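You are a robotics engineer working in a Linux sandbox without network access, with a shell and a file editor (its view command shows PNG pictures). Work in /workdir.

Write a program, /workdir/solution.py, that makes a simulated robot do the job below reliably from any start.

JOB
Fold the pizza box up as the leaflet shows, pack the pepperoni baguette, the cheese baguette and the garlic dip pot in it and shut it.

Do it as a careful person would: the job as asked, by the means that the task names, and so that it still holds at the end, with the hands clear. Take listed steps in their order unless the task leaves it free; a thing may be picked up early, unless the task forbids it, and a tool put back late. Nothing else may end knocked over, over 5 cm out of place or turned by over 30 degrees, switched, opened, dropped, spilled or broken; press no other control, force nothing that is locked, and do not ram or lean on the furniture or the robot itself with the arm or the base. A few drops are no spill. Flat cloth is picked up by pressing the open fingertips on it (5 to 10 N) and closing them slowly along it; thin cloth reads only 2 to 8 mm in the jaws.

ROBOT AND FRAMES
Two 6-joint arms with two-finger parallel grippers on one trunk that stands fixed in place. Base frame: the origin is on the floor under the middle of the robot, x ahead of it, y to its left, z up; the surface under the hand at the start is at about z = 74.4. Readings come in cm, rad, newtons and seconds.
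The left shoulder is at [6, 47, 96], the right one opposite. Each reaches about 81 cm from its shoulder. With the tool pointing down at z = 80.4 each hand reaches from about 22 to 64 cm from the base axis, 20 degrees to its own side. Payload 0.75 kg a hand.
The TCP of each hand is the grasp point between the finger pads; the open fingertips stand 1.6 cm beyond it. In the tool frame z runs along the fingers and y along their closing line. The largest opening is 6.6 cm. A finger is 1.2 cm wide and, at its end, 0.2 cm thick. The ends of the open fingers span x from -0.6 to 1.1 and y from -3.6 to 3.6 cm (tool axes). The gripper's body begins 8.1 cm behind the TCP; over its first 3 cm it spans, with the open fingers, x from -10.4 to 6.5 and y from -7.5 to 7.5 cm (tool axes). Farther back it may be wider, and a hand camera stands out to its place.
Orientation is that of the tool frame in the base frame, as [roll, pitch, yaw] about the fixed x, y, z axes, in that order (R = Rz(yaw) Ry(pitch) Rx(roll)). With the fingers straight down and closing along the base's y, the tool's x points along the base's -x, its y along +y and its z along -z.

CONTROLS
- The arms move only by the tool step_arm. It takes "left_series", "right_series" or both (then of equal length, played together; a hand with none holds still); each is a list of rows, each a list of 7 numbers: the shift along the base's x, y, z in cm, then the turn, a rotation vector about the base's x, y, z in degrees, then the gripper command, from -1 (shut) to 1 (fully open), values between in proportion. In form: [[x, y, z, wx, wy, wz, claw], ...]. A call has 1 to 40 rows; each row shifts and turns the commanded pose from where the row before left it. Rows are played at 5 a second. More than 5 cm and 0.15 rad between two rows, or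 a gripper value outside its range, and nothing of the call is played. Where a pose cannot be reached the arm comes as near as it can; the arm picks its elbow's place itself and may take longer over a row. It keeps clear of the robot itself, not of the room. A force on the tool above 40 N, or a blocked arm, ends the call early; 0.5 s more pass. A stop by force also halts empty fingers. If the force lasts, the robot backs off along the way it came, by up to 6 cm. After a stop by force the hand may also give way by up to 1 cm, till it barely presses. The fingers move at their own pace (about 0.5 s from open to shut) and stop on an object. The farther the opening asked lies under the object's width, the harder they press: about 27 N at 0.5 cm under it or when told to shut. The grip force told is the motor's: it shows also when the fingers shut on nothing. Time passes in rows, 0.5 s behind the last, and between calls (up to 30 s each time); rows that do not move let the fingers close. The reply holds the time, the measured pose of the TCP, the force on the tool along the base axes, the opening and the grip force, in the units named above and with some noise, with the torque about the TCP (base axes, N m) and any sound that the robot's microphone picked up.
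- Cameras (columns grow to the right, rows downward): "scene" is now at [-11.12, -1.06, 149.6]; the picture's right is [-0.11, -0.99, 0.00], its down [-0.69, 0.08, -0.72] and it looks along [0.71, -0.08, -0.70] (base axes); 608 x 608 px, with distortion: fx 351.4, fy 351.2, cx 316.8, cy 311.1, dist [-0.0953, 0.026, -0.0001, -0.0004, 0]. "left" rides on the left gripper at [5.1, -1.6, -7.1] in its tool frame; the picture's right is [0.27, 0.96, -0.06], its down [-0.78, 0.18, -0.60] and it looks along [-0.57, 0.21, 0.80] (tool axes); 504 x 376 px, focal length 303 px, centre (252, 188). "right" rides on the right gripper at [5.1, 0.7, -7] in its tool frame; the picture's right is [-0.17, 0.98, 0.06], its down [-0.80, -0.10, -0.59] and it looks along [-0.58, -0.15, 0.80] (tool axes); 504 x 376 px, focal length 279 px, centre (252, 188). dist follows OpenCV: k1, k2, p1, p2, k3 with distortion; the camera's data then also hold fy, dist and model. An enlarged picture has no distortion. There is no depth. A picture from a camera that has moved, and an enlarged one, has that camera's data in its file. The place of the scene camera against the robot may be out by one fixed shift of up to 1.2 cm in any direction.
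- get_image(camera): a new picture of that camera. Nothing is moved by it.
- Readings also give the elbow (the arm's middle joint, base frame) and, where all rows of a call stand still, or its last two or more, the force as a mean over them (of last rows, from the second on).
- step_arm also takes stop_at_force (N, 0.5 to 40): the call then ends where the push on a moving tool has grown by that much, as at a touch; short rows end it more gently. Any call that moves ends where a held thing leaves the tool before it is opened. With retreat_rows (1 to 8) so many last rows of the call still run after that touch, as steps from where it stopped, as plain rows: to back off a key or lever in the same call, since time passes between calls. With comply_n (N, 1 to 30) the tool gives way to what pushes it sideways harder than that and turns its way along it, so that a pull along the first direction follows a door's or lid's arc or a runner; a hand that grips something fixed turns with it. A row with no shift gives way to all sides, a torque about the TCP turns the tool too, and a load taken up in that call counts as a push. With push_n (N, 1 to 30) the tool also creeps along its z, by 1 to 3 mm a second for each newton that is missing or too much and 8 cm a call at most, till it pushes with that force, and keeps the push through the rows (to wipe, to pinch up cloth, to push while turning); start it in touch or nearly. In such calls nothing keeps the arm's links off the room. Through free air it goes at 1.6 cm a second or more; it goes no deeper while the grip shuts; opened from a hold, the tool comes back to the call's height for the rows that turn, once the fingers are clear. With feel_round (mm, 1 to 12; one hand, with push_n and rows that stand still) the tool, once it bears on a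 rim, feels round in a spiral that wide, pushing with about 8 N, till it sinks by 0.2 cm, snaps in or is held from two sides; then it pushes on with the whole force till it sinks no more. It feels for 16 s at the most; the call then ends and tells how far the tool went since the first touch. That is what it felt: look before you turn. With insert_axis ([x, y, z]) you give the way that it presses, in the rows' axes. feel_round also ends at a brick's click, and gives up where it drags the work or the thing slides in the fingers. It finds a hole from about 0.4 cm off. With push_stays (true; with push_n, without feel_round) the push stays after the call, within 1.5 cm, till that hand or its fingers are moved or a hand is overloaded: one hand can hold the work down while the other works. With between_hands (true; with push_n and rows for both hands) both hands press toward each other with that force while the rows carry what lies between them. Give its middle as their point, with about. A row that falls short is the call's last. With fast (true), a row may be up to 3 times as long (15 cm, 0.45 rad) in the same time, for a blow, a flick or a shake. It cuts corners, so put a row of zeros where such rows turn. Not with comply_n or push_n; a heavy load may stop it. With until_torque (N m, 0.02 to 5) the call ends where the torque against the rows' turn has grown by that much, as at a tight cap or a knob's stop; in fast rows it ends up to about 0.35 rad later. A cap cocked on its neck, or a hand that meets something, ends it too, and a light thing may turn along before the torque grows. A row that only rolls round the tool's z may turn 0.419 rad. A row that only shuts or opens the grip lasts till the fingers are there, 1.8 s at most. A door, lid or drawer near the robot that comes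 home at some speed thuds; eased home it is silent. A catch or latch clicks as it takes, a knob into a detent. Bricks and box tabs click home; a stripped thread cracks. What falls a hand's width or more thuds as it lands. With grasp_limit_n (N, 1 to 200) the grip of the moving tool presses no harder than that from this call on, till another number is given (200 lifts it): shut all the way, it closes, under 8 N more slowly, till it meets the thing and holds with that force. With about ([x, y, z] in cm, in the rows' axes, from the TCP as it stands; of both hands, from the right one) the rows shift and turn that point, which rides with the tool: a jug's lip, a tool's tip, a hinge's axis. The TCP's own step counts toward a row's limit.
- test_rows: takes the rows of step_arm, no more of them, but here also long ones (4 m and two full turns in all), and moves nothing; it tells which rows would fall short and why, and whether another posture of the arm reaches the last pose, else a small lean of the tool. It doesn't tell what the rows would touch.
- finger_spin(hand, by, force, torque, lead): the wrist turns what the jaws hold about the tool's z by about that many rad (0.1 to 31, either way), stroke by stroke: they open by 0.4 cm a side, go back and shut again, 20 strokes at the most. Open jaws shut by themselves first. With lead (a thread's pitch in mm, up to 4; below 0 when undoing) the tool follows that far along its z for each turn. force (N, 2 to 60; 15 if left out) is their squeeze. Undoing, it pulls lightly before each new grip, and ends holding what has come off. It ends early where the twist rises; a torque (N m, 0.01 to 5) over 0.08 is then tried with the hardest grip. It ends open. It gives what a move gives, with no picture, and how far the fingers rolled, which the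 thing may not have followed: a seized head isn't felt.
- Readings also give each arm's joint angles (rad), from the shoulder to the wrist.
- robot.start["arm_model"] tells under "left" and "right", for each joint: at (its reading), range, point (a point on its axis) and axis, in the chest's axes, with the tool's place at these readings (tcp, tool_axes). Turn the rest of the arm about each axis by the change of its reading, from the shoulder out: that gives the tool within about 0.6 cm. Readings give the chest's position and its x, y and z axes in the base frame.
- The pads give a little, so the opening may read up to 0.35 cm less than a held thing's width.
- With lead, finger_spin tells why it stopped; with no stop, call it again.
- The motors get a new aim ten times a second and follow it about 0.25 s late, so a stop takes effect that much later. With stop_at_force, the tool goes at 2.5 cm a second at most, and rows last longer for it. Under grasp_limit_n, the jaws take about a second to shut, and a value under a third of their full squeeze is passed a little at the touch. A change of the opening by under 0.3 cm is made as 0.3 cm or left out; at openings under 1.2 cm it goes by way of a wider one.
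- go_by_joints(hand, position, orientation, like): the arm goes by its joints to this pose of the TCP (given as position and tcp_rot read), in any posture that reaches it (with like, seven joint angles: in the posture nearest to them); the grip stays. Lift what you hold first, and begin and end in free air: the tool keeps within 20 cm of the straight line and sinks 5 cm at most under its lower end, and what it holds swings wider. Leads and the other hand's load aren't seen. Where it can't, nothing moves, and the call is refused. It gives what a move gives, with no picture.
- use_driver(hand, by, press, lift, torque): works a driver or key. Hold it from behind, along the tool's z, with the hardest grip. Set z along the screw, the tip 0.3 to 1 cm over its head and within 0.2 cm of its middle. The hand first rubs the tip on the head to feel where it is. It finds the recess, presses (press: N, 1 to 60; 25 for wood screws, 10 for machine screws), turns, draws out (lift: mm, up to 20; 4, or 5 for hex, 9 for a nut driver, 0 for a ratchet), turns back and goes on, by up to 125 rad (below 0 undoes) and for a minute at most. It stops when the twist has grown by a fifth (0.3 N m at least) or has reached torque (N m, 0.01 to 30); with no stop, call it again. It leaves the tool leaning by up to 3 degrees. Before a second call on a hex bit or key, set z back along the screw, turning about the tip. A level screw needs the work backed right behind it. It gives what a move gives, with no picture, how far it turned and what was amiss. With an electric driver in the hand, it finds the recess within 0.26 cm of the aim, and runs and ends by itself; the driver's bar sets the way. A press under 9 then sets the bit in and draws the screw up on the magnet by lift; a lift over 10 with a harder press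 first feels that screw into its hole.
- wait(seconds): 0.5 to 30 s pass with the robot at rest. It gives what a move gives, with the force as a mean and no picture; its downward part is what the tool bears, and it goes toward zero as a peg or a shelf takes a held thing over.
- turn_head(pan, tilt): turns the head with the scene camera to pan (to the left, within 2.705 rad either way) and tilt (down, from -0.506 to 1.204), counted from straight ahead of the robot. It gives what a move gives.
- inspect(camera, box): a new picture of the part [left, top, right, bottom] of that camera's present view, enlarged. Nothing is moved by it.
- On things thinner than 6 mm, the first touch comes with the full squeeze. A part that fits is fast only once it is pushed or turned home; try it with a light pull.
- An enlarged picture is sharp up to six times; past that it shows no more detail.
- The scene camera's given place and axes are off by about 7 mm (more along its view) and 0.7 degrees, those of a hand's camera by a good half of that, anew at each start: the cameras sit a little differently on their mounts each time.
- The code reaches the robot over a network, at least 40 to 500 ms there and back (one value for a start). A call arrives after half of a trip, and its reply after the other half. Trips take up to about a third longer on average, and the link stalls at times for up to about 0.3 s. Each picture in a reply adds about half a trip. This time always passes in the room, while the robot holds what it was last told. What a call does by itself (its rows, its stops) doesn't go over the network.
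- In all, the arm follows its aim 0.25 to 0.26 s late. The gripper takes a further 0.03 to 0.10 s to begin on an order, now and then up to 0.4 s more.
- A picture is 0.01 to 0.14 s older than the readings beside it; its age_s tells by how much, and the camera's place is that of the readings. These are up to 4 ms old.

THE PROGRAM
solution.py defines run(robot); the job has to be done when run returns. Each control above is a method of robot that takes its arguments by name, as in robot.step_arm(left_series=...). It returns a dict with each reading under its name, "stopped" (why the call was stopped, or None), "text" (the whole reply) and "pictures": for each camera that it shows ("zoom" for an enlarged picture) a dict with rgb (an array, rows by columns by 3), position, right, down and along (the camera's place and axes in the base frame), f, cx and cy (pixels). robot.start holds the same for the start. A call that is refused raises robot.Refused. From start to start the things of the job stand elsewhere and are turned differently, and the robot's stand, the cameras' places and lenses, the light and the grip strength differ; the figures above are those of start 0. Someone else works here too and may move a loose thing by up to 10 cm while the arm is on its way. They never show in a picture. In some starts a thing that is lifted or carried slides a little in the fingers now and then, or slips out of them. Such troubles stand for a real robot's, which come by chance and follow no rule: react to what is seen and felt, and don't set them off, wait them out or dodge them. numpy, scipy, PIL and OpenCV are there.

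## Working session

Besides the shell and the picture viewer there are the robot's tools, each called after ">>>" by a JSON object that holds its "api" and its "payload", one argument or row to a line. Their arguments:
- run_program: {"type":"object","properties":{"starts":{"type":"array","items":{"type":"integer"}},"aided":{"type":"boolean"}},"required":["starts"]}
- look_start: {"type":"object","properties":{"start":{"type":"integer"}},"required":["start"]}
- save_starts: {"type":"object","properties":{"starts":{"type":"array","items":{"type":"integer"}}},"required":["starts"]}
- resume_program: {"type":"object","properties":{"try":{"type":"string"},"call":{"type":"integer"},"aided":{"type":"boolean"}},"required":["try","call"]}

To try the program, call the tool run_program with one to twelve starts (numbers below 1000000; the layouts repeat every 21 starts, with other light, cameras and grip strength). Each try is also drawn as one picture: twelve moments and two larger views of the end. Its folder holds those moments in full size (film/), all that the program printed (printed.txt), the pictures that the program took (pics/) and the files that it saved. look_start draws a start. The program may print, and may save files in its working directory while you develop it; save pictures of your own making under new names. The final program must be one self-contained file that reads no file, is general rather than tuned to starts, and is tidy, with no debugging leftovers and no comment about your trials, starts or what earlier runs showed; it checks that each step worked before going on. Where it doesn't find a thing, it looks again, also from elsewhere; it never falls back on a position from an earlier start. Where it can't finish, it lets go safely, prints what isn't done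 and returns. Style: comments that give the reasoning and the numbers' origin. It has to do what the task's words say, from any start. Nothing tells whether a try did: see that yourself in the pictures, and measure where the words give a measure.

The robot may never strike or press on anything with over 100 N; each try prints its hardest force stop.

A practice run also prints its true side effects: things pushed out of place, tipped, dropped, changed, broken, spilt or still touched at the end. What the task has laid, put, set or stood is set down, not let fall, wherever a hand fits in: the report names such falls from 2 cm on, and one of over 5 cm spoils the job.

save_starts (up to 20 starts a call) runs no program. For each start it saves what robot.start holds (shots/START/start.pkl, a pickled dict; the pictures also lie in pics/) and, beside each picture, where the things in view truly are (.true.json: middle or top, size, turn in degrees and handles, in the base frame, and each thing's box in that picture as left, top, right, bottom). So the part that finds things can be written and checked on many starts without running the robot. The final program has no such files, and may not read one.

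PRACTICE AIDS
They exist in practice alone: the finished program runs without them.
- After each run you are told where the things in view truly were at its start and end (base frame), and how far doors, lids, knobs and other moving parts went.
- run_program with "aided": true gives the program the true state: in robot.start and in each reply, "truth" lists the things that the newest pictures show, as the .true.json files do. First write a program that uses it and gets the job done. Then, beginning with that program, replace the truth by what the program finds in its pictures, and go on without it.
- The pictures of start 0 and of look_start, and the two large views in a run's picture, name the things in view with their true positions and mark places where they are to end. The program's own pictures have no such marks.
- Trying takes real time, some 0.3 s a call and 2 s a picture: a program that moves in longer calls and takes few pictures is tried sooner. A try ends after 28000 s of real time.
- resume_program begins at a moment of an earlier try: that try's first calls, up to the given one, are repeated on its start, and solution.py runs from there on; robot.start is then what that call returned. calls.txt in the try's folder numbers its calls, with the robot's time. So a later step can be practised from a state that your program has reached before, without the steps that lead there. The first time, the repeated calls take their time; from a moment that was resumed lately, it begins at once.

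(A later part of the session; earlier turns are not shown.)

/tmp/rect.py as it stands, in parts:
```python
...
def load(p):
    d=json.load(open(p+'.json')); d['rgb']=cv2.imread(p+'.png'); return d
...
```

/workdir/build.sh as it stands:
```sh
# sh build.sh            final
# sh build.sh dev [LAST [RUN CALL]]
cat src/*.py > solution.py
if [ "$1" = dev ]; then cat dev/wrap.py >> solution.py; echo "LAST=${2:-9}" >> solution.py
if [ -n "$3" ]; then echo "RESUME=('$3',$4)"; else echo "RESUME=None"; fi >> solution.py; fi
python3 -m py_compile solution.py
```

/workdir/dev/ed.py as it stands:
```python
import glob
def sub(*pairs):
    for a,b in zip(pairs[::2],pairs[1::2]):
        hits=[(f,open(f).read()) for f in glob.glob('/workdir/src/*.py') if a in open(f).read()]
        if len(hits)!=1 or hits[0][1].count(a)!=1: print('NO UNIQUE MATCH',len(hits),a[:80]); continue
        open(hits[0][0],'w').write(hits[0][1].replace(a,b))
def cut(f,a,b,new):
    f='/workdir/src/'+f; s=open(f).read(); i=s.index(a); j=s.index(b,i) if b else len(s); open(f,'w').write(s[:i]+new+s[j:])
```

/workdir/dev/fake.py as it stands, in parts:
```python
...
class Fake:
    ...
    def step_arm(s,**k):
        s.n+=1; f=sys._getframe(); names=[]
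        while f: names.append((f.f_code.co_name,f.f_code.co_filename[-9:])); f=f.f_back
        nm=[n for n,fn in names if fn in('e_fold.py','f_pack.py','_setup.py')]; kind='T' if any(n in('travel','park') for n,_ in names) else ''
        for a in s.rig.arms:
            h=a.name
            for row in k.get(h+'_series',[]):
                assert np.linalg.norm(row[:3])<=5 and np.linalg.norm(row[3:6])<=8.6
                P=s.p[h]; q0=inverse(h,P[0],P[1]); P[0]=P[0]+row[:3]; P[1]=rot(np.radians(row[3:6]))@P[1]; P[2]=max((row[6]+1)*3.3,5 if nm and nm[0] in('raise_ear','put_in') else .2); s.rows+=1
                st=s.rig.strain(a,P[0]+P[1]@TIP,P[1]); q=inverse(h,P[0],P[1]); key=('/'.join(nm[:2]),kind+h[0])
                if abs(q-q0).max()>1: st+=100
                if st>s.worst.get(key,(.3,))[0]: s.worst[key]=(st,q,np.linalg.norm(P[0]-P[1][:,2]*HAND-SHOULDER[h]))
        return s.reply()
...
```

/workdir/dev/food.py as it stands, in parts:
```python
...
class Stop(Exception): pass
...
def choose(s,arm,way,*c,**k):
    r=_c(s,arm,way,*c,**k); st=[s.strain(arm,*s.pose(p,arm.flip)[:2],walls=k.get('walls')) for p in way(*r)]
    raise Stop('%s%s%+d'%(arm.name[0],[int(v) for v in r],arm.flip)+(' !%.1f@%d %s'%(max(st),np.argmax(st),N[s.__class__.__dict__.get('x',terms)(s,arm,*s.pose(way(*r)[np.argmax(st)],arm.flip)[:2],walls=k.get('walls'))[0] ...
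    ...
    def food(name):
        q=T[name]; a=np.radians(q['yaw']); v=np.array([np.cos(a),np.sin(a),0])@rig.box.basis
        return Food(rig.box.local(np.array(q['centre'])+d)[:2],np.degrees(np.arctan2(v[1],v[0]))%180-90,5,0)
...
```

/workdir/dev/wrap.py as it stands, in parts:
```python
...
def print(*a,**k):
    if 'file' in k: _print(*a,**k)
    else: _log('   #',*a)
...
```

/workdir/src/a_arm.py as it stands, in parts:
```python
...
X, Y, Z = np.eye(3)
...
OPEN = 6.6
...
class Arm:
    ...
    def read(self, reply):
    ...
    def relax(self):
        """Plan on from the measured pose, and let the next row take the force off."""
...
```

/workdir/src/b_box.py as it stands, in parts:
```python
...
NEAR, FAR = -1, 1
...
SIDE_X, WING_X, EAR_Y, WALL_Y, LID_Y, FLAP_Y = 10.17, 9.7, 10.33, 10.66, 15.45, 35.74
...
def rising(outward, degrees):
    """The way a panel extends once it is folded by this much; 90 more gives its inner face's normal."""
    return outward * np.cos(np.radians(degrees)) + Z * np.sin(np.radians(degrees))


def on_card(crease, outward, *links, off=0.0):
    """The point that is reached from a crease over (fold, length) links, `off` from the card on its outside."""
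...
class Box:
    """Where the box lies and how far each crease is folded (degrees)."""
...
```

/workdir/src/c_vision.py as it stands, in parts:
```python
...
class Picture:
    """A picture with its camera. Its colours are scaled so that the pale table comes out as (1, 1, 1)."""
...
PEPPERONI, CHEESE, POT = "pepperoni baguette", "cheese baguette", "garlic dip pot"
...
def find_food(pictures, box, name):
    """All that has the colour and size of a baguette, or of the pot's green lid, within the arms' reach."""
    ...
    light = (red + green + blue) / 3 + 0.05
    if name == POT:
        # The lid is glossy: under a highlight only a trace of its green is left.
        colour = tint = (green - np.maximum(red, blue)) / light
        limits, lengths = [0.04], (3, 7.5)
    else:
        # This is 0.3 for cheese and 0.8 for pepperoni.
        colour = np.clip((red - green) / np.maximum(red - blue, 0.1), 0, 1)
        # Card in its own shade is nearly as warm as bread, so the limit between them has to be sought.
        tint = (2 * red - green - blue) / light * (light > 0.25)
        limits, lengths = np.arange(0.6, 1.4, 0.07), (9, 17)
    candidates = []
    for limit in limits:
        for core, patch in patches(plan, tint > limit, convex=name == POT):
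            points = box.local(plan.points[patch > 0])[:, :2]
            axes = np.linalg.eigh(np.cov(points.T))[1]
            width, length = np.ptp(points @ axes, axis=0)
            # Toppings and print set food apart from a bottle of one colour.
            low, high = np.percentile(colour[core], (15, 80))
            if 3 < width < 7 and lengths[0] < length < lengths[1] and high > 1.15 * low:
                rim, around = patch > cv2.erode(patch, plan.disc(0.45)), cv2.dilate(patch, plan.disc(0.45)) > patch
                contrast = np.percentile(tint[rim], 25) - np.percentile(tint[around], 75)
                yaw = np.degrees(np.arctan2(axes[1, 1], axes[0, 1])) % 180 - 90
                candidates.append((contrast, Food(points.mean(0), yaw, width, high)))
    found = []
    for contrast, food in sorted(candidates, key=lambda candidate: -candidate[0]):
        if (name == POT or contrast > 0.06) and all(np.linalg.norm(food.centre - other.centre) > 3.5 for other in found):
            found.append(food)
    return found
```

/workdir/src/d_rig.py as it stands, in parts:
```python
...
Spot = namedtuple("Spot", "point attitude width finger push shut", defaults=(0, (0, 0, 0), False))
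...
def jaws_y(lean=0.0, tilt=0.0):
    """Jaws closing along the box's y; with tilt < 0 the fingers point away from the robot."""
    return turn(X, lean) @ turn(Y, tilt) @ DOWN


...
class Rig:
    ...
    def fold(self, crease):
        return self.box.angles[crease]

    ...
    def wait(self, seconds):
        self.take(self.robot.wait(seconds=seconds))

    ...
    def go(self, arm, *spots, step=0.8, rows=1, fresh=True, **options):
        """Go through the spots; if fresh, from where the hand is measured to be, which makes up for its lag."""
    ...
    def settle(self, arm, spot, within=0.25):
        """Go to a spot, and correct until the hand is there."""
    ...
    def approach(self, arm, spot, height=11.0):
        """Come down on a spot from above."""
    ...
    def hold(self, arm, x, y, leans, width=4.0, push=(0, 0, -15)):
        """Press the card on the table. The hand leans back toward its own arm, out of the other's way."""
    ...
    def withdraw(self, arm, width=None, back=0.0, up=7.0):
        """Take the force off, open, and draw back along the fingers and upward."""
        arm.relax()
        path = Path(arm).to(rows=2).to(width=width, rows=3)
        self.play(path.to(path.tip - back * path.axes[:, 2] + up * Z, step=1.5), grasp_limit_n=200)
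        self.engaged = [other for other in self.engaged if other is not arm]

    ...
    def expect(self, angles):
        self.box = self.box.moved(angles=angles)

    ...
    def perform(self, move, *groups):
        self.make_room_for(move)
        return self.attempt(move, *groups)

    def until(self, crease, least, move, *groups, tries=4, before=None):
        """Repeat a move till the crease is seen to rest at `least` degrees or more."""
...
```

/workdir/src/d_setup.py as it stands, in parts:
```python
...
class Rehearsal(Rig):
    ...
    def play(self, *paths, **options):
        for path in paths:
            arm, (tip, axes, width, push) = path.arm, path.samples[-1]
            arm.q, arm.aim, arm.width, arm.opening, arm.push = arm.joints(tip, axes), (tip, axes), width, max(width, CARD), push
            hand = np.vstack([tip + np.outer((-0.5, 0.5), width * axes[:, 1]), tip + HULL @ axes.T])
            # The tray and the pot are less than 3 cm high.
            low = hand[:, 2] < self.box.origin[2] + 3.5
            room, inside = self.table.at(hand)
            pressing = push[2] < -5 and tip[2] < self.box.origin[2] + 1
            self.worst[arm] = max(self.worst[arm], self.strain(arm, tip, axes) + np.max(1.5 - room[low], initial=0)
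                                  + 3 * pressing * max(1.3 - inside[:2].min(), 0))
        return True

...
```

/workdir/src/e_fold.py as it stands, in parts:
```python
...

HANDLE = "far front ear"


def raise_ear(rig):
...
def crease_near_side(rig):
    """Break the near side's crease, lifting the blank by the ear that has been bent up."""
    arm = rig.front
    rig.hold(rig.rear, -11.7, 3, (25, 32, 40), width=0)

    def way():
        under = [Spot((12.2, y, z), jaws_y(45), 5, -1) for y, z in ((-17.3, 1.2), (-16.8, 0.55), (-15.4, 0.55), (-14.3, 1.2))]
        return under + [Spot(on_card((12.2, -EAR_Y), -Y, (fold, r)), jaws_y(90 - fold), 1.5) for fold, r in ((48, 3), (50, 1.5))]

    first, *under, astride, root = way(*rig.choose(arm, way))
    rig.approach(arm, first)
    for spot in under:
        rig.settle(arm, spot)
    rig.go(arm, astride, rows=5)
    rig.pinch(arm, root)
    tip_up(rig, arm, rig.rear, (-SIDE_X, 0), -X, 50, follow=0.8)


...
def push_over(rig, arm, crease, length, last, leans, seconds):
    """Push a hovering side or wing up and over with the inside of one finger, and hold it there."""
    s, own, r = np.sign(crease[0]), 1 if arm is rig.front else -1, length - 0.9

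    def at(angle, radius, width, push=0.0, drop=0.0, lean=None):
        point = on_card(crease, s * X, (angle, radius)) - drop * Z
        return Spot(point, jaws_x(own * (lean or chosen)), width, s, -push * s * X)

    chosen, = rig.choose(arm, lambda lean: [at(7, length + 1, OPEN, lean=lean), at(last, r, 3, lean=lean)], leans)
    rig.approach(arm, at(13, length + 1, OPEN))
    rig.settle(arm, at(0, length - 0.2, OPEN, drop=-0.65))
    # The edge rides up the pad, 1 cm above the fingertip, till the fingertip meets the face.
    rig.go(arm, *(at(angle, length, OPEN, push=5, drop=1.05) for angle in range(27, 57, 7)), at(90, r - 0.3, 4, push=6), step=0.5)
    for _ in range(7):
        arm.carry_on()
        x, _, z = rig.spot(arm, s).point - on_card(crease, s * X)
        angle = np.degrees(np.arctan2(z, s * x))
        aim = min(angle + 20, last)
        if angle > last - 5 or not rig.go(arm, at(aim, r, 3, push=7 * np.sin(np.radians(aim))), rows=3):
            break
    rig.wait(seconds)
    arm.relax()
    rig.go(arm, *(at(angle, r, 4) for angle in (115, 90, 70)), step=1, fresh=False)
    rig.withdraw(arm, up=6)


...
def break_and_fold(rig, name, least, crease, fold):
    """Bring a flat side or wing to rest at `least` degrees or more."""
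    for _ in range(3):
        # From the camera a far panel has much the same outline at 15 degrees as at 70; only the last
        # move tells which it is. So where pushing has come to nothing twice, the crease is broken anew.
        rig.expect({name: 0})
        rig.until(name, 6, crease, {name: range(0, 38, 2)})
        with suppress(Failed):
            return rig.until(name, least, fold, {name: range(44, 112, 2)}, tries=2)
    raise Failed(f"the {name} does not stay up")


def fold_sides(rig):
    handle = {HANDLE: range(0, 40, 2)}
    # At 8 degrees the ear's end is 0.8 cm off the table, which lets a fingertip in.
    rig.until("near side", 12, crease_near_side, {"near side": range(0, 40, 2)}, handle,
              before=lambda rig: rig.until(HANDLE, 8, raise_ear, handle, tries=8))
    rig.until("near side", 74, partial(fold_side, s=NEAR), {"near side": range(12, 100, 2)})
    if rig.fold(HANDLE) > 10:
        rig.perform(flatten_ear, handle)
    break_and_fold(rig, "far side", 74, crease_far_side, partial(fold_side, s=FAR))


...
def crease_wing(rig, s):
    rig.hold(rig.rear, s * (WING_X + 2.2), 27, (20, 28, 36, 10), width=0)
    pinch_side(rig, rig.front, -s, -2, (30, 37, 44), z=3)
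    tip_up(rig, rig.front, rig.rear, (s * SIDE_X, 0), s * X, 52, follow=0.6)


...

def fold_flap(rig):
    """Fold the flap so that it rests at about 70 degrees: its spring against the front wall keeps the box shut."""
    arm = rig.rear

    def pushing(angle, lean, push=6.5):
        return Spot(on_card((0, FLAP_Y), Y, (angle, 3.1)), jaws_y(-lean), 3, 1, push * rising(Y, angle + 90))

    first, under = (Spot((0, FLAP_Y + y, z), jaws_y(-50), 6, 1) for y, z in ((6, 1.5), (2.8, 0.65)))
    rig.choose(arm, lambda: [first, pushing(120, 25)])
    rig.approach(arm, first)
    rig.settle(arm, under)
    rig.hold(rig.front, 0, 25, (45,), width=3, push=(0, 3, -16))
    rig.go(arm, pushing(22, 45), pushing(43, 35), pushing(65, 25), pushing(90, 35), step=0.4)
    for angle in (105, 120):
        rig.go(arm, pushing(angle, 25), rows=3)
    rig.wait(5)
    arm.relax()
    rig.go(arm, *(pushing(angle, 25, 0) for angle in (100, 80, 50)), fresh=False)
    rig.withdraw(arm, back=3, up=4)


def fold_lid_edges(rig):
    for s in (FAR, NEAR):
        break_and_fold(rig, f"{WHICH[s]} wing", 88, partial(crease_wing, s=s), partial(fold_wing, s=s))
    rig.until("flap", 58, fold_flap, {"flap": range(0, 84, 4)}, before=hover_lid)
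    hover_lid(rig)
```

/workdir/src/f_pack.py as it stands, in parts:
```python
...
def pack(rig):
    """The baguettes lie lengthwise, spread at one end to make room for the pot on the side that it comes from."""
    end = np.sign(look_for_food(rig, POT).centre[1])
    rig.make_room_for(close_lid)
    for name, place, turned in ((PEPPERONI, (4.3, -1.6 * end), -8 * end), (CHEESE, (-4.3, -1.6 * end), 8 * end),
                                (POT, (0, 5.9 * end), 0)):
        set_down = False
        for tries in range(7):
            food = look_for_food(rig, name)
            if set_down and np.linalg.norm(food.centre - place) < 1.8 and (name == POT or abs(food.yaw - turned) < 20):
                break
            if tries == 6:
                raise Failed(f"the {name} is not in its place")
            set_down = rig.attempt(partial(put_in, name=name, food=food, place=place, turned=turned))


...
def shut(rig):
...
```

```bash
cd /workdir && python3 - <<'E'
exec(open('/workdir/dev/ed.py').read())
sub('''        # Card in its own shade is nearly as warm as bread, so the limit between them has to be sought.
        tint = (2 * red - green - blue) / light * (light > 0.25)
        limits, lengths = np.arange(0.6, 1.4, 0.07), (9, 17)''','''        # Bread is only about 0.15 warmer than the card round it, so the limit between them has to be sought.
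        tint = 2 * red - green - blue
        limits, lengths = np.arange(0.2, 1.1, 0.05), (9, 17)''','contrast > 0.06','contrast > 0.04',
# table edge
'''            pressing = push[2] < -5 and tip[2] < self.box.origin[2] + 1
''','''            # Card that is pressed within 2.3 cm of the table's edge can seesaw over it.
            pressing = push[2] < -5 and tip[2] < self.box.origin[2] + 1
''','max(1.3 - inside[:2].min(), 0)','max(2.3 - inside[:2].min(), 0)',
'rig.hold(rig.rear, -11.7, 3,','rig.hold(rig.rear, -11.2, 3,',
's * (WING_X + 2.2), 27','s * (WING_X + 1.6), 27',
# push_over
'''        point = on_card(crease, s * X, (angle, radius)) - drop * Z
        return Spot(point, jaws_x''','''        x, y, z = on_card(crease, s * X, (angle, radius))
        return Spot((x, y, max(z - drop, 0.65)), jaws_x''',
'at(0, length - 0.2, OPEN, drop=-0.65)','at(0, length - 0.1, OPEN)',
'for angle in range(27, 57, 7))','for angle in range(13, 57, 7))',
# near side
'''def fold_sides(rig):
    handle = {HANDLE: range(0, 40, 2)}
    # At 8 degrees the ear's end is 0.8 cm off the table, which lets a fingertip in.
    rig.until("near side", 12, crease_near_side, {"near side": range(0, 40, 2)}, handle,
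              before=lambda rig: rig.until(HANDLE, 8, raise_ear, handle, tries=8))
    rig.until("near side", 74, partial(fold_side, s=NEAR), {"near side": range(12, 100, 2)})
    if rig.fold(HANDLE) > 10:
        rig.perform(flatten_ear, handle)
''','''def hover_near_side(rig):
    """Break the near side's crease; and once more whenever pushing has left it as low as it was."""
    if rig.fold("near side") < 28:
        rig.expect({"near side": 0})
        # At 8 degrees the ear's end is 0.8 cm off the table, which lets a fingertip in.
        rig.until("near side", 12, crease_near_side, {"near side": HOVERING}, {HANDLE: HOVERING},
                  before=lambda rig: rig.until(HANDLE, 8, raise_ear, {HANDLE: HOVERING}, tries=8))


def fold_sides(rig):
    rig.until("near side", 74, partial(fold_side, s=NEAR), {"near side": range(12, 100, 2)}, tries=5, before=hover_near_side)
    if rig.fold(HANDLE) > 10:
        rig.perform(flatten_ear, {HANDLE: HOVERING})
''','HANDLE = "far front ear"\n','HANDLE = "far front ear"\nHOVERING = range(0, 40, 2)\n','{name: range(0, 38, 2)}','{name: HOVERING}',
'np.linalg.norm(food.centre - place) < 1.8','np.linalg.norm(food.centre - place) < 2')
cut('e_fold.py','def fold_flap(','def fold_lid_edges','''def fold_flap(rig):
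    """Fold the flap so that it rests at about 70 degrees: its spring against the front wall keeps the box shut."""
    arm, flat = rig.rear, rig.fold("flap") < 20
    hold_lid = partial(rig.hold, rig.front, 0, 25, (45,), width=3, push=(0, 3, -16))

    def pushing(angle, lean, push=5):
        """The soft arm may run 1 cm ahead of its aim, so the finger keeps 1.4 cm from the flap's edge."""
        return Spot(on_card((0, FLAP_Y), Y, (angle, 2.6)), jaws_y(-lean), 3, 1, push * rising(Y, angle + 90))

    first, under = (Spot((0, FLAP_Y + y, z), jaws_y(-50), 6, 1) for y, z in ((6, 1.5), (2.6, 0.65)))
    rig.choose(arm, lambda: [first, pushing(120, 25)])
    # A flat flap is off the table only as long as the lid hovers.
    if not flat:
        hold_lid()
    rig.approach(arm, first)
    rig.settle(arm, under)
    if flat:
        hold_lid()
    rig.go(arm, pushing(22, 45), pushing(43, 35), pushing(65, 25), pushing(85, 30), step=0.4)
    for angle in (105, 120, 120):
        rig.go(arm, pushing(angle, 25), rows=3)
    rig.wait(5)
    arm.relax()
    rig.go(arm, *(pushing(angle, 25, 0) for angle in (100, 80, 50)), fresh=False)
    rig.withdraw(arm, back=3, up=4)


''')
E
cat > dev/food3.py <<'E'
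exec(open('/workdir/dev/load.py').read())
import os
for n in sorted(map(int,os.listdir('/workdir/shots'))):
    s=pickle.load(open(f'/workdir/shots/{n}/start.pkl','rb')); p=Picture(s['pictures']['scene'])
    T={q['name']:q for q in json.load(open(f'/workdir/shots/{n}/pics/000_scene.true.json'))['things']}
    b=Box((0,0,T['pizza box']['centre'][2]),0,1); F=find_food([p],b,CHEESE); o=[]
    for f in F:
        d={k:np.linalg.norm(f.centre-T[k]['centre'][:2]) for k in (PEPPERONI,CHEESE) if k in T}; k=min(d,key=d.get,default=None)
        o.append('%s%.1f'%(k[0],f.colour) if k and d[k]<3.8 else 'X(%d,%d)'%tuple(f.centre))
    print(n,*o,end=' | ')
E
python3 dev/food3.py; echo; python3 dev/plan.py 6 12 9
```

```text
0 p0.8 c0.4 | 1 p0.8 c0.4 | 2 p0.6 c0.4 | 3 c0.6 p0.8 | 4 p0.8 c0.5 | 5 p0.6 c0.4 | 6 c0.5 p0.7 | 7 p0.6 c0.4 | 8 c0.5 p0.7 | 9 p0.6 c0.4 | 10 p0.8 c0.5 | 11 c0.3 p0.7 | 12 c0.5 p0.7 | 13 p0.7 c0.4 | 14 c0.5 | 15 p0.7 c0.5 | 16 p0.6 c0.4 | 17 p0.6 c0.5 X(81,34) | 18 c0.5 p0.7 | 19 X(63,-48) X(64,-41) X(82,54) | 20 p0.8 c0.4 | 21 c0.4 p0.6 | 22 p0.7 c0.5 | 23 p0.7 c0.4 | 30 | 31 p0.6 c0.4 | 33 p0.5 c0.3 | 35 c0.5 | 36 p0.7 c0.5 | 41 c0.3 p0.7 | 44 c0.5 p0.7 | 56 c0.5 | 106 p0.9 c0.7 | 109 c0.5 p0.8 | 110 p0.6 c0.3 | 111 p0.6 c0.4 | 
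6 9s (49,-13,4) ear(42,-11,0) cN(45,-11,0) cF(39,-7,0) wF(42,-15,4) cwN(45,-17,0) close(42,-9,0)
12 9s (48,-3,19) ear(42,-13,0) cN(46,-5,0) wF(42,-13,-4) cwN(42,-3,-4) wN(42,-13,-4)
9 7s (44,-4,1) ear(42,-11,0) cN(44,-9,0) wF(40,-13,4) cwN(42,-5,-8) wN(42,-17,0)
```

```bash
cd /workdir && sh build.sh dev
```

```text
(no output)
```

>>> {"api": "run_program", "payload": {
  "starts": [110,111,113,115,116],
  "aided": true
}}

```text
start 110: the program ran to its end; ended at 1539 s after 644 calls; force stops 0; side effects: none; picture: runs/063_start110/film.png
truly, at the start (base frame, cm): pizza box middle [41.1, -12.3, 73.5], turned -11.0 degrees; pepperoni baguette middle [44.3, -58.4, 74.8], turned 144.0 degrees; pizza box inside top [41.2, -12.2, 73.7], turned -11.0 degrees; cheese baguette middle [47.3, -50.9, 74.8], turned 131.0 degrees; garlic dip pot middle [54.2, 44.6, 74.7], turned -139.0 degrees; pizza box left back ear middle [31.4, 2.9, 73.5], turned to 0.0 degrees (shut 90.0, open 0.0); pizza box inner wall middle [37.4, -30.5, 73.5], turned to 0.0 degrees (shut 90.0, open 0.0); pizza box wall top middle [38.0, -27.8, 73.5], turned to 0.0 degrees (shut 90.0, open 0.0); pizza box front wall middle [38.5, -25.2, 73.5], turned to -0.0 degrees (shut 90.0, open 0.0); pizza box left side middle [28.8, -9.8, 73.5], turned to 0.0 degrees (shut 90.0, open 0.0); pizza box left lid wing middle [34.9, 15.4, 73.5], turned to 0.0 degrees (shut 90.0, open 0.0); pizza box back wall middle [43.7, 0.5, 73.5], turned to -0.0 degrees (shut 90.0, open 0.0); pizza box left front ear middle [26.2, -22.8, 73.5], turned to -0.0 degrees (shut 90.0, open 0.0); pizza box right front ear middle [50.8, -27.8, 73.5], turned to -0.0 degrees (shut 90.0, open 0.0); pizza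 box lid middle [46.2, 12.8, 73.5], turned to 0.0 degrees (shut 90.0, open 0.0); baking tray middle [45.0, -55.4, 73.9], turned -27.0 degrees
truly, at the end (base frame, cm): pizza box middle [41.0, -10.6, 73.5], turned 0.0 degrees; garlic dip pot middle [41.2, -4.8, 75.0], turned -140.0 degrees; baking tray middle [45.0, -55.4, 73.9], turned -27.0 degrees
truly, parts that move: pizza box left back ear turns from 90 (shut) to 0 (open) degrees: 0 at the start, -10.2 to 172 on the way, 89.5 at the end; pizza box inner wall turns from 90 (shut) to 0 (open) degrees: 0 at the start, 0 to 104.3 on the way, 93.1 at the end; pizza box wall top turns from 90 (shut) to 0 (open) degrees: 0 at the start, 0 to 100.6 on the way, 86 at the end; pizza box front wall turns from 90 (shut) to 0 (open) degrees: -0 at the start, -1.3 to 90.8 on the way, 89.4 at the end; pizza box left side turns from 90 (shut) to 0 (open) degrees: 0 at the start, 0 to 139.4 on the way, 90.4 at the end; pizza box left lid wing turns from 90 (shut) to 0 (open) degrees: 0 at the start, 0 to 153.9 on the way, 89.4 at the end; pizza box back wall turns from 90 (shut) to 0 (open) degrees: -0 at the start, -0 to 90.6 on the way, 87.5 at the end; pizza box left front ear turns from 90 (shut) to 0 (open) degrees: -0 at the start, -10.3 to 172 on the way, 89.6 at the end

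start 111: the program ran to its end; ended at 2197 s after 796 calls; force stops 1, the hardest at 40 N; side effects: pizza dip was dropped, not set down; garlic dip pot was let fall 7 cm into its place; picture: runs/063_start111/film.png
truly, at the start (base frame, cm): pizza box middle [49.4, -14.2, 74.5], turned 3.0 degrees; pepperoni baguette middle [47.4, -46.4, 75.7], turned 11.0 degrees; pizza box inside top [49.3, -14.0, 74.6], turned 3.0 degrees; cheese baguette middle [52.2, -53.0, 75.7], turned -159.0 degrees; garlic dip pot middle [53.8, 34.8, 75.5], turned -149.0 degrees; pizza box left front ear middle [37.6, -28.1, 74.5], turned to -0.0 degrees (shut 90.0, open 0.0); pizza box inner wall middle [50.4, -32.7, 74.5], turned to 0.0 degrees (shut 90.0, open 0.0); pizza box wall top middle [50.2, -30.0, 74.5], turned to 0.0 degrees (shut 90.0, open 0.0); pizza box front wall middle [50.1, -27.3, 74.5], turned to -0.0 degrees (shut 90.0, open 0.0); baking tray middle [48.4, -49.8, 74.8], turned -153.0 degrees; pizza box left side middle [36.8, -14.9, 74.5], turned to 0.0 degrees (shut 90.0, open 0.0); pizza box left back ear middle [36.1, -1.9, 74.5], turned to 0.0 degrees (shut 90.0, open 0.0); pizza box left lid wing middle [36.3, 11.1, 74.5], turned to 0.0 degrees (shut 90.0, open 0.0); pizza box right front ear middle [62.6, -26.7, 74.5], turned to -0.0 degrees (shut 90.0, open 0.0); pizza box back wall middle [48.6, -1.1, 74.5], turned to -0.0 degrees (shut 90.0, open 0.0); pizza box lid middle [47.9, 11.4, 74.5], turned to 0.0 degrees (shut 90.0, open 0.0)
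truly, at the end (base frame, cm): pizza box middle [45.8, -24.7, 74.5], turned 1.0 degrees; pepperoni baguette middle [50.1, -27.3, 75.6], turned 83.0 degrees; pizza box inside top [45.8, -24.5, 74.6], turned 1.0 degrees; cheese baguette middle [41.5, -26.2, 75.6], turned -82.0 degrees; garlic dip pot middle [43.8, -16.2, 75.8], turned -116.0 degrees; baking tray middle [48.4, -49.8, 74.8], turned -153.0 degrees; pizza box left front ear middle [38.7, -35.1, 76.8], turned to 89.6 degrees (shut 90.0, open 0.0); pizza box wall top middle [45.9, -35.1, 79.3], turned to 83.6 degrees (shut 90.0, open 0.0); pizza box front wall middle [45.9, -35.4, 76.9], turned to 89.5 degrees (shut 90.0, open 0.0); pizza box inner wall middle [45.9, -34.7, 77.0], turned to 95.5 degrees (shut 90.0, open 0.0); pizza box left side middle [35.7, -24.8, 76.9], turned to 91.5 degrees (shut 90.0, open 0.0)
truly, parts that move: pizza box left front ear turns from 90 (shut) to 0 (open) degrees: -0 at the start, -10.7 to 172 on the way, 89.6 at the end; pizza box inner wall turns from 90 (shut) to 0 (open) degrees: 0 at the start, 0 to 110.2 on the way, 95.5 at the end; pizza box wall top turns from 90 (shut) to 0 (open) degrees: 0 at the start, 0 to 100.9 on the way, 83.6 at the end; pizza box front wall turns from 90 (shut) to 0 (open) degrees: -0 at the start, -1.8 to 90.8 on the way, 89.5 at the end; pizza box left side turns from 90 (shut) to 0 (open) degrees: 0 at the start, 0 to 139.6 on the way, 91.5 at the end; pizza box left back ear turns from 90 (shut) to 0 (open) degrees: 0 at the start, -10.7 to 172 on the way, 92.2 at the end; pizza box left lid wing turns from 90 (shut) to 0 (open) degrees: 0 at the start, 0 to 161.5 on the way, 94.9 at the end; pizza box right front ear turns from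 90 (shut) to 0 (open) degrees: -0 at the start, -13.8 to 172 on the way, 89.6 at the end

start 113: the program ran to its end; ended at 1693 s after 700 calls; force stops 1, the hardest at 40 N; side effects: none; picture: runs/063_start113/film.png
truly, at the start (base frame, cm): pizza box middle [46.3, -7.0, 75.1], turned 5.0 degrees; pepperoni baguette middle [57.2, -37.8, 76.2], turned -140.0 degrees; pizza box inside top [46.2, -6.8, 75.2], turned 5.0 degrees; cheese baguette middle [62.1, -42.6, 76.2], turned -146.0 degrees; garlic dip pot middle [22.3, 38.7, 76.1], turned 11.0 degrees; pizza box left back ear middle [32.7, 5.0, 75.1], turned to 0.0 degrees (shut 90.0, open 0.0); pizza box left side middle [33.7, -8.0, 75.1], turned to 0.0 degrees (shut 90.0, open 0.0); pizza box back wall middle [45.2, 6.1, 75.1], turned to -0.0 degrees (shut 90.0, open 0.0); pizza box left lid wing middle [32.6, 18.0, 75.1], turned to 0.0 degrees (shut 90.0, open 0.0); pizza box lid middle [44.2, 18.6, 75.1], turned to 0.0 degrees (shut 90.0, open 0.0); pizza box left front ear middle [34.8, -21.2, 75.1], turned to -0.0 degrees (shut 90.0, open 0.0); pizza box inner wall middle [47.8, -25.4, 75.1], turned to 0.0 degrees (shut 90.0, open 0.0); pizza box wall top middle [47.5, -22.7, 75.1], turned to 0.0 degrees (shut 90.0, open 0.0); pizza box front wall middle [47.3, -20.0, 75.1], turned to -0.0 degrees (shut 90.0, open 0.0); pizza box right back ear middle [57.7, 7.0, 75.1], turned to 0.0 degrees (shut 90.0, open 0.0); pizza box right side middle [58.8, -5.9, 75.1], turned to 0.0 degrees (shut 90.0, open 0.0)
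truly, at the end (base frame, cm): pizza box middle [43.1, -9.1, 75.1], turned -1.0 degrees; garlic dip pot middle [43.4, -2.9, 76.4], turned 49.0 degrees; baking tray middle [59.5, -41.2, 75.4], turned 59.0 degrees
truly, parts that move: pizza box left back ear turns from 90 (shut) to 0 (open) degrees: 0 at the start, -17.4 to 172 on the way, 89.4 at the end; pizza box left side turns from 90 (shut) to 0 (open) degrees: 0 at the start, 0 to 142.2 on the way, 89.7 at the end; pizza box back wall turns from 90 (shut) to 0 (open) degrees: -0 at the start, -0 to 90.6 on the way, 87.5 at the end; pizza box left lid wing turns from 90 (shut) to 0 (open) degrees: 0 at the start, 0 to 153.3 on the way, 89.1 at the end; pizza box lid turns from 90 (shut) to 0 (open) degrees: 0 at the start, -2.3 to 93.8 on the way, 93.8 at the end; pizza box left front ear turns from 90 (shut) to 0 (open) degrees: -0 at the start, -17.5 to 172 on the way, 89.6 at the end; pizza box inner wall turns from 90 (shut) to 0 (open) degrees: 0 at the start, 0 to 108.1 on the way, 93.6 at the end; pizza box wall top turns from 90 (shut) to 0 (open) degrees: 0 at the start, -0.1 to 103.5 on the way, 85.5 at the end

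start 115: the program ran to its end; ended at 1711 s after 705 calls; force stops 1, the hardest at 40 N; side effects: none; picture: runs/063_start115/film.png
truly, at the start (base frame, cm): pizza box middle [45.2, -4.6, 73.3], turned 18.0 degrees; pepperoni baguette middle [44.7, -43.3, 74.5], turned 118.0 degrees; pizza box inside top [45.1, -4.4, 73.5], turned 18.0 degrees; cheese baguette middle [35.7, -47.9, 74.5], turned 71.0 degrees; garlic dip pot middle [56.7, 35.1, 74.5], turned -134.0 degrees; pizza box left back ear middle [29.2, 3.8, 73.3], turned to 0.0 degrees (shut 90.0, open 0.0); pizza box back wall middle [41.1, 7.8, 73.3], turned to -0.0 degrees (shut 90.0, open 0.0); pizza box left side middle [33.3, -8.5, 73.3], turned to 0.0 degrees (shut 90.0, open 0.0); pizza box left front ear middle [37.4, -21.1, 73.3], turned to -0.0 degrees (shut 90.0, open 0.0); baking tray middle [39.9, -46.0, 73.7], turned -66.0 degrees; pizza box left lid wing middle [26.0, 16.4, 73.3], turned to 0.0 degrees (shut 90.0, open 0.0); pizza box lid middle [37.2, 19.8, 73.3], turned to 0.0 degrees (shut 90.0, open 0.0); pizza box right back ear middle [53.0, 11.7, 73.3], turned to 0.0 degrees (shut 90.0, open 0.0); pizza box inner wall middle [51.0, -22.1, 73.3], turned to 0.0 degrees (shut 90.0, open 0.0); pizza box wall top middle [50.2, -19.6, 73.3], turned to 0.0 degrees (shut 90.0, open 0.0); pizza box right side middle [57.1, -0.6, 73.3], turned to 0.0 degrees (shut 90.0, open 0.0)
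truly, at the end (base frame, cm): pizza box middle [42.8, -8.7, 73.3], turned 1.0 degrees; garlic dip pot middle [43.1, -3.1, 74.8], turned -134.0 degrees; baking tray middle [39.9, -46.0, 73.7], turned -66.0 degrees
truly, parts that move: pizza box left back ear turns from 90 (shut) to 0 (open) degrees: 0 at the start, -11.7 to 172 on the way, 89.5 at the end; pizza box back wall turns from 90 (shut) to 0 (open) degrees: -0 at the start, -3.5 to 90.6 on the way, 87.5 at the end; pizza box left side turns from 90 (shut) to 0 (open) degrees: 0 at the start, 0 to 140 on the way, 90.5 at the end; pizza box left front ear turns from 90 (shut) to 0 (open) degrees: -0 at the start, -11.7 to 172 on the way, 89.6 at the end; pizza box left lid wing turns from 90 (shut) to 0 (open) degrees: 0 at the start, 0 to 154.7 on the way, 90 at the end; pizza box lid turns from 90 (shut) to 0 (open) degrees: 0 at the start, -2.3 to 93.6 on the way, 93.6 at the end; pizza box right back ear turns from 90 (shut) to 0 (open) degrees: 0 at the start, -3 to 172 on the way, 89.5 at the end; pizza box inner wall turns from 90 (shut) to 0 (open) degrees: 0 at the start, 0 to 109.3 on the way, 95.6 at the end

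start 116: the program ran to its end; ended at 1675 s after 664 calls; force stops 1, the hardest at 40 N; side effects: pizza cheese broken; picture: runs/063_start116/film.png
truly, at the start (base frame, cm): pizza box middle [36.1, -9.1, 73.5], turned -15.0 degrees; pepperoni baguette middle [33.3, -46.5, 74.6], turned -25.0 degrees; pizza box inside top [36.2, -9.0, 73.6], turned -15.0 degrees; cheese baguette middle [35.2, -39.5, 74.6], turned 163.0 degrees; garlic dip pot middle [27.7, 20.2, 74.5], turned 157.0 degrees; baking tray middle [34.0, -44.2, 73.8], turned -32.0 degrees; pizza box inner wall middle [31.4, -27.0, 73.5], turned to 0.0 degrees (shut 90.0, open 0.0); pizza box wall top middle [32.1, -24.4, 73.5], turned to 0.0 degrees (shut 90.0, open 0.0); pizza box right front ear middle [44.9, -25.1, 73.5], turned to -0.0 degrees (shut 90.0, open 0.0); pizza box front wall middle [32.8, -21.8, 73.5], turned to -0.0 degrees (shut 90.0, open 0.0); pizza box left back ear middle [27.3, 6.6, 73.5], turned to 0.0 degrees (shut 90.0, open 0.0); pizza box left side middle [24.0, -5.9, 73.5], turned to 0.0 degrees (shut 90.0, open 0.0); pizza box back wall middle [39.4, 3.5, 73.5], turned to -0.0 degrees (shut 90.0, open 0.0); pizza box left lid wing middle [31.5, 18.9, 73.5], turned to 0.0 degrees (shut 90.0, open 0.0); pizza box right side middle [48.3, -12.3, 73.5], turned to 0.0 degrees (shut 90.0, open 0.0); pizza box lid middle [42.6, 15.7, 73.5], turned to 0.0 degrees (shut 90.0, open 0.0)
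truly, at the end (base frame, cm): pizza box middle [43.4, -9.2, 73.5], turned 0.0 degrees; garlic dip pot middle [43.6, -3.2, 74.8], turned -118.0 degrees; baking tray middle [34.0, -44.2, 73.9], turned -32.0 degrees
truly, parts that move: pizza box inner wall turns from 90 (shut) to 0 (open) degrees: 0 at the start, 0 to 109.3 on the way, 94 at the end; pizza box wall top turns from 90 (shut) to 0 (open) degrees: 0 at the start, 0 to 102.2 on the way, 85.1 at the end; pizza box right front ear turns from 90 (shut) to 0 (open) degrees: -0 at the start, -12 to 172 on the way, 89.6 at the end; pizza box front wall turns from 90 (shut) to 0 (open) degrees: -0 at the start, -1.1 to 91.2 on the way, 89.4 at the end; pizza box left back ear turns from 90 (shut) to 0 (open) degrees: 0 at the start, -10.3 to 172 on the way, 90.1 at the end; pizza box left side turns from 90 (shut) to 0 (open) degrees: 0 at the start, 0 to 139.5 on the way, 90 at the end; pizza box back wall turns from 90 (shut) to 0 (open) degrees: -0 at the start, -2.5 to 90.7 on the way, 87.6 at the end; pizza box left lid wing turns from 90 (shut) to 0 (open) degrees: 0 at the start, 0 to 162.3 on the way, 96.4 at the end
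```

```bash
cd /workdir; cat lg.py; python3 lg.py 063 | sed 's/drag_box [-0-9.,]* /D/g'
```

```text
import sys,re,glob
# compact one-paragraph log per run
for pat in sys.argv[1:]:
  for d in sorted(glob.glob(f'runs/{pat}*')):
    o=[]
    for l in open(d+'/log.txt'):
        l=re.sub(r'\s+',' ',l).strip().replace('array','').replace('[ ','[').replace(' ]',']').replace('. ',' ').replace('.]',']').replace('.,',',')
        if 'STEP' in l: o.append('\n '); continue
        l=re.sub(r' t=\d+ (?=[a-z_]+( |$))',' ',l); l=l.replace('Letting go and looking again: the ','RETRY ').replace('crease_','c_').replace('fold_','f_')
        l=re.sub(r'(cal \w)\w+ (\d+ [\d.]+).*',r'\1 \2',l); l=re.sub(r' (near|far) (front|back) ear','',l) if l[:1]=='@' else l
        l=re.sub(r'stopped stopped in row \d+ \((\w)\w+ hand\): the (\w+).*',r'STOP-\1-\2',l); l=re.sub(r'(\w)\w+ hand row.*?\(row \d+: (.{12}).*',r'REACH-\1 \2',l)
        l=re.sub(r'^! (\d+) \w+',r'!\1',l); l=l.replace(' baguette','').replace('heard ','')
        if l[:1]=='=':
            m=re.match(r'= \[(\S+) (\S+)\] (\S+)(.*)',l); p=[float(m[i]) for i in (1,2,3)]
            same='last' in dir() and max(abs(p[0]-last[0]),abs(p[1]-last[1]),abs(p[2]-last[2])/2.5)<1
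            l='='+m[4] if same else '=(%.0f,%.0f,%.0f)'%tuple(p)+m[4]
            if not same: last=p
            l=re.sub(r' p\d+$','',l)
        o.append(l)
    print('##',d[5:],' '.join(o))
## 063_start110 
  food 55,46:5.0/0.39 45,-57:5.3/0.73 48,-49:5.3/0.34 =(42,-11,-11) cal l 7 1.00 = cal r 7 0.99 
  @56 raise_ear = feR=12(12) @75 D=(41,-15,-6) @91 c_near_side = sL=24(24) feR=26(27) @113 D=(42,-0,5) @133 f_side -1 = sL=82(83) @152 flatten_ear = feR=8(8) @162 c_far_side = sR=19(22) @180 f_side 1 =(42,-1,2) sR=84(83) feR=8(-3) 
  @200 f_ear -1 -1 = sL=82(83) feL=92(92) @221 f_ear 1 -1 = sR=77(76) feR=92(92) @242 f_ear -1 1 = sL=82(82) beL=96(92) @263 f_ear 1 1 = sR=85(82) beR=92(92) 
  @284 c_front_wall = fw=12(13) @302 c_top_strip =(40,-1,1) fw=20(16) top=56(59) @324 roll_front_over !348 click, click = fw=90(89) top=81(83) in=20(96) 
  @353 c_wing 1 = bw=1(4) wR=14(15) @371 D=(42,-15,-0) bw=1(2) @390 f_wing 1 = bw=0(2) wR=99(99) @409 D=(44,-22,4) bw=0(1) @425 c_wing -1 = bw=1(4) wL=16(16) @443 f_wing -1 = bw=-0(1) wL=90(90) @462 c_back_wall =(44,-23,3) bw=12(14) @480 f_flap = bw=11(12) flap=67(65) 
  @502 Dchose drag_box l [40, 30] 1 strain 2.7 !510 REACH-l joint 2 at i !511 REACH-l joint 2 at i =(42,-9,-0) @524 put_in pepperoni (([3.3, -47.9]), 54, 5.3) -8.0 = @550 put_in cheese (([6.4, -40.3]), 43, 5.3) 8.0 = @574 put_in garlic dip pot (([12.8, 55.2]), -56, 5.0) 0 = 
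  @596 close_lid chose tuck_lid_in r [] 1 strain 0.6 = bw=88(88) lid=91(94) # The box is folded, packed and shut. END 644 t=1539 sL=90 sR=92 feL=90 feR=90 beL=90 beR=90 fw=89 top=86 in=93 bw=88 lid=94 wL=89 wR=98 flap=86
## 063_start111 
  food 54,35:4.6/0.54 48,-45:5.7/0.76 53,-52:6.2/0.40 =(50,-14,3) cal l 7 0.99 = cal r 7 1.00 @55 D=(43,-10,1) = cal l 14 0.97 = cal r 14 0.97 
  @123 raise_ear = feR=6(9) @142 raise_ear = feR=12(16) @161 D=(48,-11,1) @177 c_near_side =(48,-10,-2) sL=24(24) feR=26(27) @200 f_side -1 = sL=82(83) @219 flatten_ear = feR=6(8) @229 D=(41,-7,-1) @247 c_far_side = sR=19(23) @265 f_side 1 = sR=84(84) feR=7(-2) 
  @285 f_ear -1 -1 = sL=82(82) feL=92(93) @306 f_ear 1 -1 = sR=78(77) feR=100(92) @327 f_ear -1 1 = sL=82(82) beL=96(93) @348 f_ear 1 1 =(40,-7,-4) sR=77(75) beR=96(94) @369 stand_side_up 1 = sR=84(84) 
  @384 c_front_wall = fw=11(13) @402 c_top_strip = fw=12(15) top=63(59) @424 roll_front_over !448 STOP-r-force !453 click, click =(39,-7,-3) feR=99(90) fw=90(90) top=81(80) in=20(99) 
  @458 D=(42,-11,1) bw=0(1) @474 c_wing 1 = bw=1(4) wR=16(16) @492 D=(42,-15,0) bw=0(1) @507 f_wing 1 = bw=0(1) wR=102(102) @527 D=(46,-21,0) bw=0(1) @544 c_wing -1 = bw=1(3) wL=18(17) @562 f_wing -1 = bw=-0(1) wL=96(95) @582 c_back_wall =(47,-22,0) bw=12(14) @600 f_flap = bw=11(12) flap=60(61) 
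  @622 Dchose drag_box l [40, 30] 1 strain 4.9 !629 REACH-l joint 2 at i # RETRY left hand does not get to its place. = @634 Dchose drag_box l [40, 30] 1 strain 5.4 !641 REACH-l joint 2 at i # RETRY left hand does not get to its place. =(47,-24,0) @646 Dchose drag_box l [40, 30] 1 strain 7.3 !653 REACH-l joint 2 at i # RETRY left hand does not get to its place. = @658 Dchose drag_box l [40, 30] 1 strain 7.5 !665 REACH-l joint 2 at i # RETRY left hand does not get to its place. = @672 put_in pepperoni (([1.8, -21.8]), -82, 5.6) -8.0 = @696 put_in cheese (([6.3, -28.3]), -71, 6.2) 8.0 = @722 put_in garlic dip pot (([8.6, 59.4]), -77, 4.5) 0 chose put_in l [40, 0, 30, 0] 1 strain 10.2 !735 REACH-l joint 2 at i # RETRY left hand does not get to its place. = @741 put_in garlic dip pot (([-1.6, 8.5]), 59, 4.2) 0 chose put_in l [40, 0, 30, 0] 1 strain 10.2 !744 REACH-l joint 2 at i !746 REACH-l joint 2 at i # RETRY left hand does not get to its place. = @752 put_in garlic dip pot (([-1.6, 8.5]), 59, 4.2) 0 chose put_in l [40, 0, 30, 0] 1 strain 10.2 !757 REACH-l joint 2 at i # RETRY left hand does not get to its place. = @763 put_in garlic dip pot (([-1.6, 8.5]), 59, 4.2) 0 chose put_in l [40, 0, 30, 0] 1 strain 10.2 !766 REACH-l joint 2 at i !768 REACH-l joint 2 at i # RETRY left hand does not get to its place. = @774 put_in garlic dip pot (([-1.6, 8.5]), 59, 4.2) 0 chose put_in l [40, 0, 30, 0] 1 strain 10.2 !779 REACH-l joint 2 at i # RETRY left hand does not get to its place. = @785 put_in garlic dip pot (([-1.6, 8.5]), 59, 4.2) 0 chose put_in l [40, 0, 30, 0] 1 strain 10.2 !788 REACH-l joint 2 at i !790 REACH-l joint 2 at i # RETRY left hand does not get to its place. = # Stopped: the garlic dip pot is not in its place Not done: packing, shutting the box. END 796 t=2194 sL=92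 sR=91 feL=90 feR=90 beL=92 beR=93 fw=90 top=84 in=96 bw=12 lid=-2 wL=95 wR=101 flap=61
## 063_start113 
  food 21,38:4.0/0.40 56,-37:6.0/0.98 61,-42:5.7/0.51 =(45,-7,5) cal l 7 1.01 = cal r 7 1.01 @55 D=(41,-9,-1) 
  @73 raise_ear = feR=12(14) @92 c_near_side = sL=24(24) feR=24(26) @117 f_side -1 = sL=84(85) @136 flatten_ear =(41,-8,-2) feR=6(8) @146 c_far_side = sR=21(23) @164 f_side 1 = sR=83(82) 
  @184 f_ear -1 -1 = sL=86(84) feL=92(91) @205 f_ear 1 -1 = sR=82(82) feR=92(92) @226 f_ear -1 1 = sL=82(83) beL=96(92) @247 f_ear 1 1 =(41,-7,-5) sR=81(78) beR=96(94) @268 stand_side_up 1 = sR=84(83) 
  @283 c_front_wall = fw=11(13) @302 c_top_strip = fw=12(14) top=64(61) @324 roll_front_over !344 STOP-r-held !350 STOP-r-force !354 click, click = fw=90(90) top=81(81) in=20(98) 
  @359 c_wing 1 = bw=0(4) wR=16(16) @377 D=(42,-15,3) bw=-0(1) @394 f_wing 1 = bw=0(1) wR=96(95) @413 c_wing -1 !423 STOP-r-held =(39,-15,-1) bw=0(1) wL=4(4) @431 D=(42,-11,1) bw=0(1) @447 c_wing -1 = bw=1(3) wL=18(17) @465 f_wing -1 = bw=0(0) wL=90(90) @485 D=(39,-19,-0) bw=0(1) @502 c_back_wall = bw=13(14) @520 f_flap = bw=11(12) flap=68(66) 
  @542 D=(42,-9,-1) @563 put_in pepperoni (([14.5, -28.5]), -51, 6.1) -8.0 = @588 put_in cheese (([19.4, -33.2]), -56, 6.2) 8.0 = @614 put_in garlic dip pot (([-21.2, 47.4]), 0, 3.9) 0 # RETRY garlic dip pot is not in the fingers. = @629 put_in garlic dip pot (([-18.9, 55.6]), -45, 4.4) 0 = 
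  @650 close_lid chose tuck_lid_in r [] 1 strain 0.6 = bw=88(88) lid=91(94) # The box is folded, packed and shut. END 700 t=1693 sL=90 sR=91 feL=90 feR=90 beL=89 beR=90 fw=89 top=86 in=94 bw=88 lid=94 wL=89 wR=94 flap=86
## 063_start115 
  food 56,34:5.0/0.70 43,-43:4.7/1.00 34,-47:5.3/0.59 =(44,-5,18) cal l 7 0.98 = cal r 7 1.01 @56 D=(40,-9,3) = cal l 14 0.98 = cal r 14 1.00 
  @124 raise_ear = feR=8(10) @142 c_near_side = sL=24(24) feR=26(27) @165 f_side -1 = sL=84(84) @184 flatten_ear = feR=8(8) @194 c_far_side = sR=19(22) @212 f_side 1 =(40,-8,-1) sR=81(81) 
  @231 f_ear -1 -1 = sL=86(84) feL=96(94) @252 f_ear 1 -1 = sR=78(77) feR=92(92) @273 f_ear -1 1 = sL=82(84) beL=96(93) @294 f_ear 1 1 = sR=77(75) beR=92(93) @315 stand_side_up 1 = sR=83(81) 
  @330 c_front_wall = fw=11(12) @348 c_top_strip = fw=12(16) top=63(58) @370 D=(42,-7,1) @386 roll_front_over !406 STOP-r-held !411 STOP-r-force !413 click, click = fw=90(90) top=81(81) in=20(98) 
  @418 c_wing 1 = bw=0(2) wR=12(17) @436 D=(42,-15,-0) bw=0(-0) @453 f_wing 1 = bw=0(-0) wR=99(97) @472 D=(44,-19,4) bw=0(0) @489 c_wing -1 = bw=0(2) wL=16(17) @507 f_wing -1 =(44,-20,3) bw=0(-0) wL=90(90) @526 c_back_wall = bw=12(13) @544 f_flap = bw=11(12) flap=64(63) 
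  @566 D=(42,-9,-0) @588 put_in pepperoni (([1.6, -34.6]), 29, 4.7) -8.0 = @614 put_in cheese (([-7.4, -39]), -18, 5.4) 8.0 = @636 put_in garlic dip pot (([14.3, 43.8]), 26, 5.0) 0 = 
  @656 close_lid chose tuck_lid_in r [] 1 strain 0.9 = bw=88(88) lid=91(94) # The box is folded, packed and shut. END 705 t=1711 sL=90 sR=91 feL=90 feR=90 beL=90 beR=90 fw=89 top=84 in=96 bw=88 lid=94 wL=90 wR=96 flap=86
## 063_start116 
  food 26,19:4.3/0.49 32,-46:5.3/0.89 33,-39:5.3/0.39 =(35,-9,-15) cal l 7 0.93 = cal r 7 1.00 
  @56 raise_ear = feR=8(9) @74 D=(40,-7,-2) @92 c_near_side = sL=24(25) feR=26(27) @116 f_side -1 = sL=82(83) @135 flatten_ear = feR=6(8) @145 c_far_side = sR=19(22) @163 f_side 1 =(41,-6,-6) sR=83(83) feR=6(-3) 
  @183 f_ear -1 -1 = sL=82(82) feL=92(92) @204 f_ear 1 -1 = sR=77(76) feR=92(92) @225 f_ear -1 1 = sL=82(83) beL=96(93) @246 f_ear 1 1 = sR=77(76) beR=96(95) @267 stand_side_up 1 = sR=85(83) 
  @282 c_front_wall = fw=11(12) @300 c_top_strip = fw=15(17) top=63(60) @322 roll_front_over !342 STOP-r-held !347 STOP-r-force !352 click, click = fw=89(90) top=81(81) in=20(98) 
  @357 c_wing 1 = bw=1(5) wR=16(17) @375 D=(42,-15,-0) bw=0(1) @392 f_wing 1 = bw=0(1) wR=103(102) @413 D=(43,-17,4) bw=0(1) @428 c_wing -1 = bw=-0(3) wL=16(18) @446 f_wing -1 =(44,-18,2) bw=0(0) wL=64(89) @467 f_wing -1 = bw=-0(0) wL=96(97) @485 c_back_wall = bw=13(14) @503 f_flap = bw=10(12) flap=79(77) 
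  @525 D=(42,-10,-1) @546 put_in pepperoni (([-9.9, -37.3]), 65, 5.3) -8.0 = @571 put_in cheese (([-8.1, -30.2]), 74, 5.3) 8.0 = @595 put_in garlic dip pot (([-21 , 28.4]), -4, 3.4) 0 chose put_in l [20, -90, 0, 0] 1 strain 0.5 = 
  @615 close_lid = bw=88(88) lid=91(94) # The box is folded, packed and shut. END 664 t=1674 sL=90 sR=91 feL=90 feR=90 beL=90 beR=90 fw=89 top=85 in=94 bw=88 lid=94 wL=96 wR=101 flap=86
```

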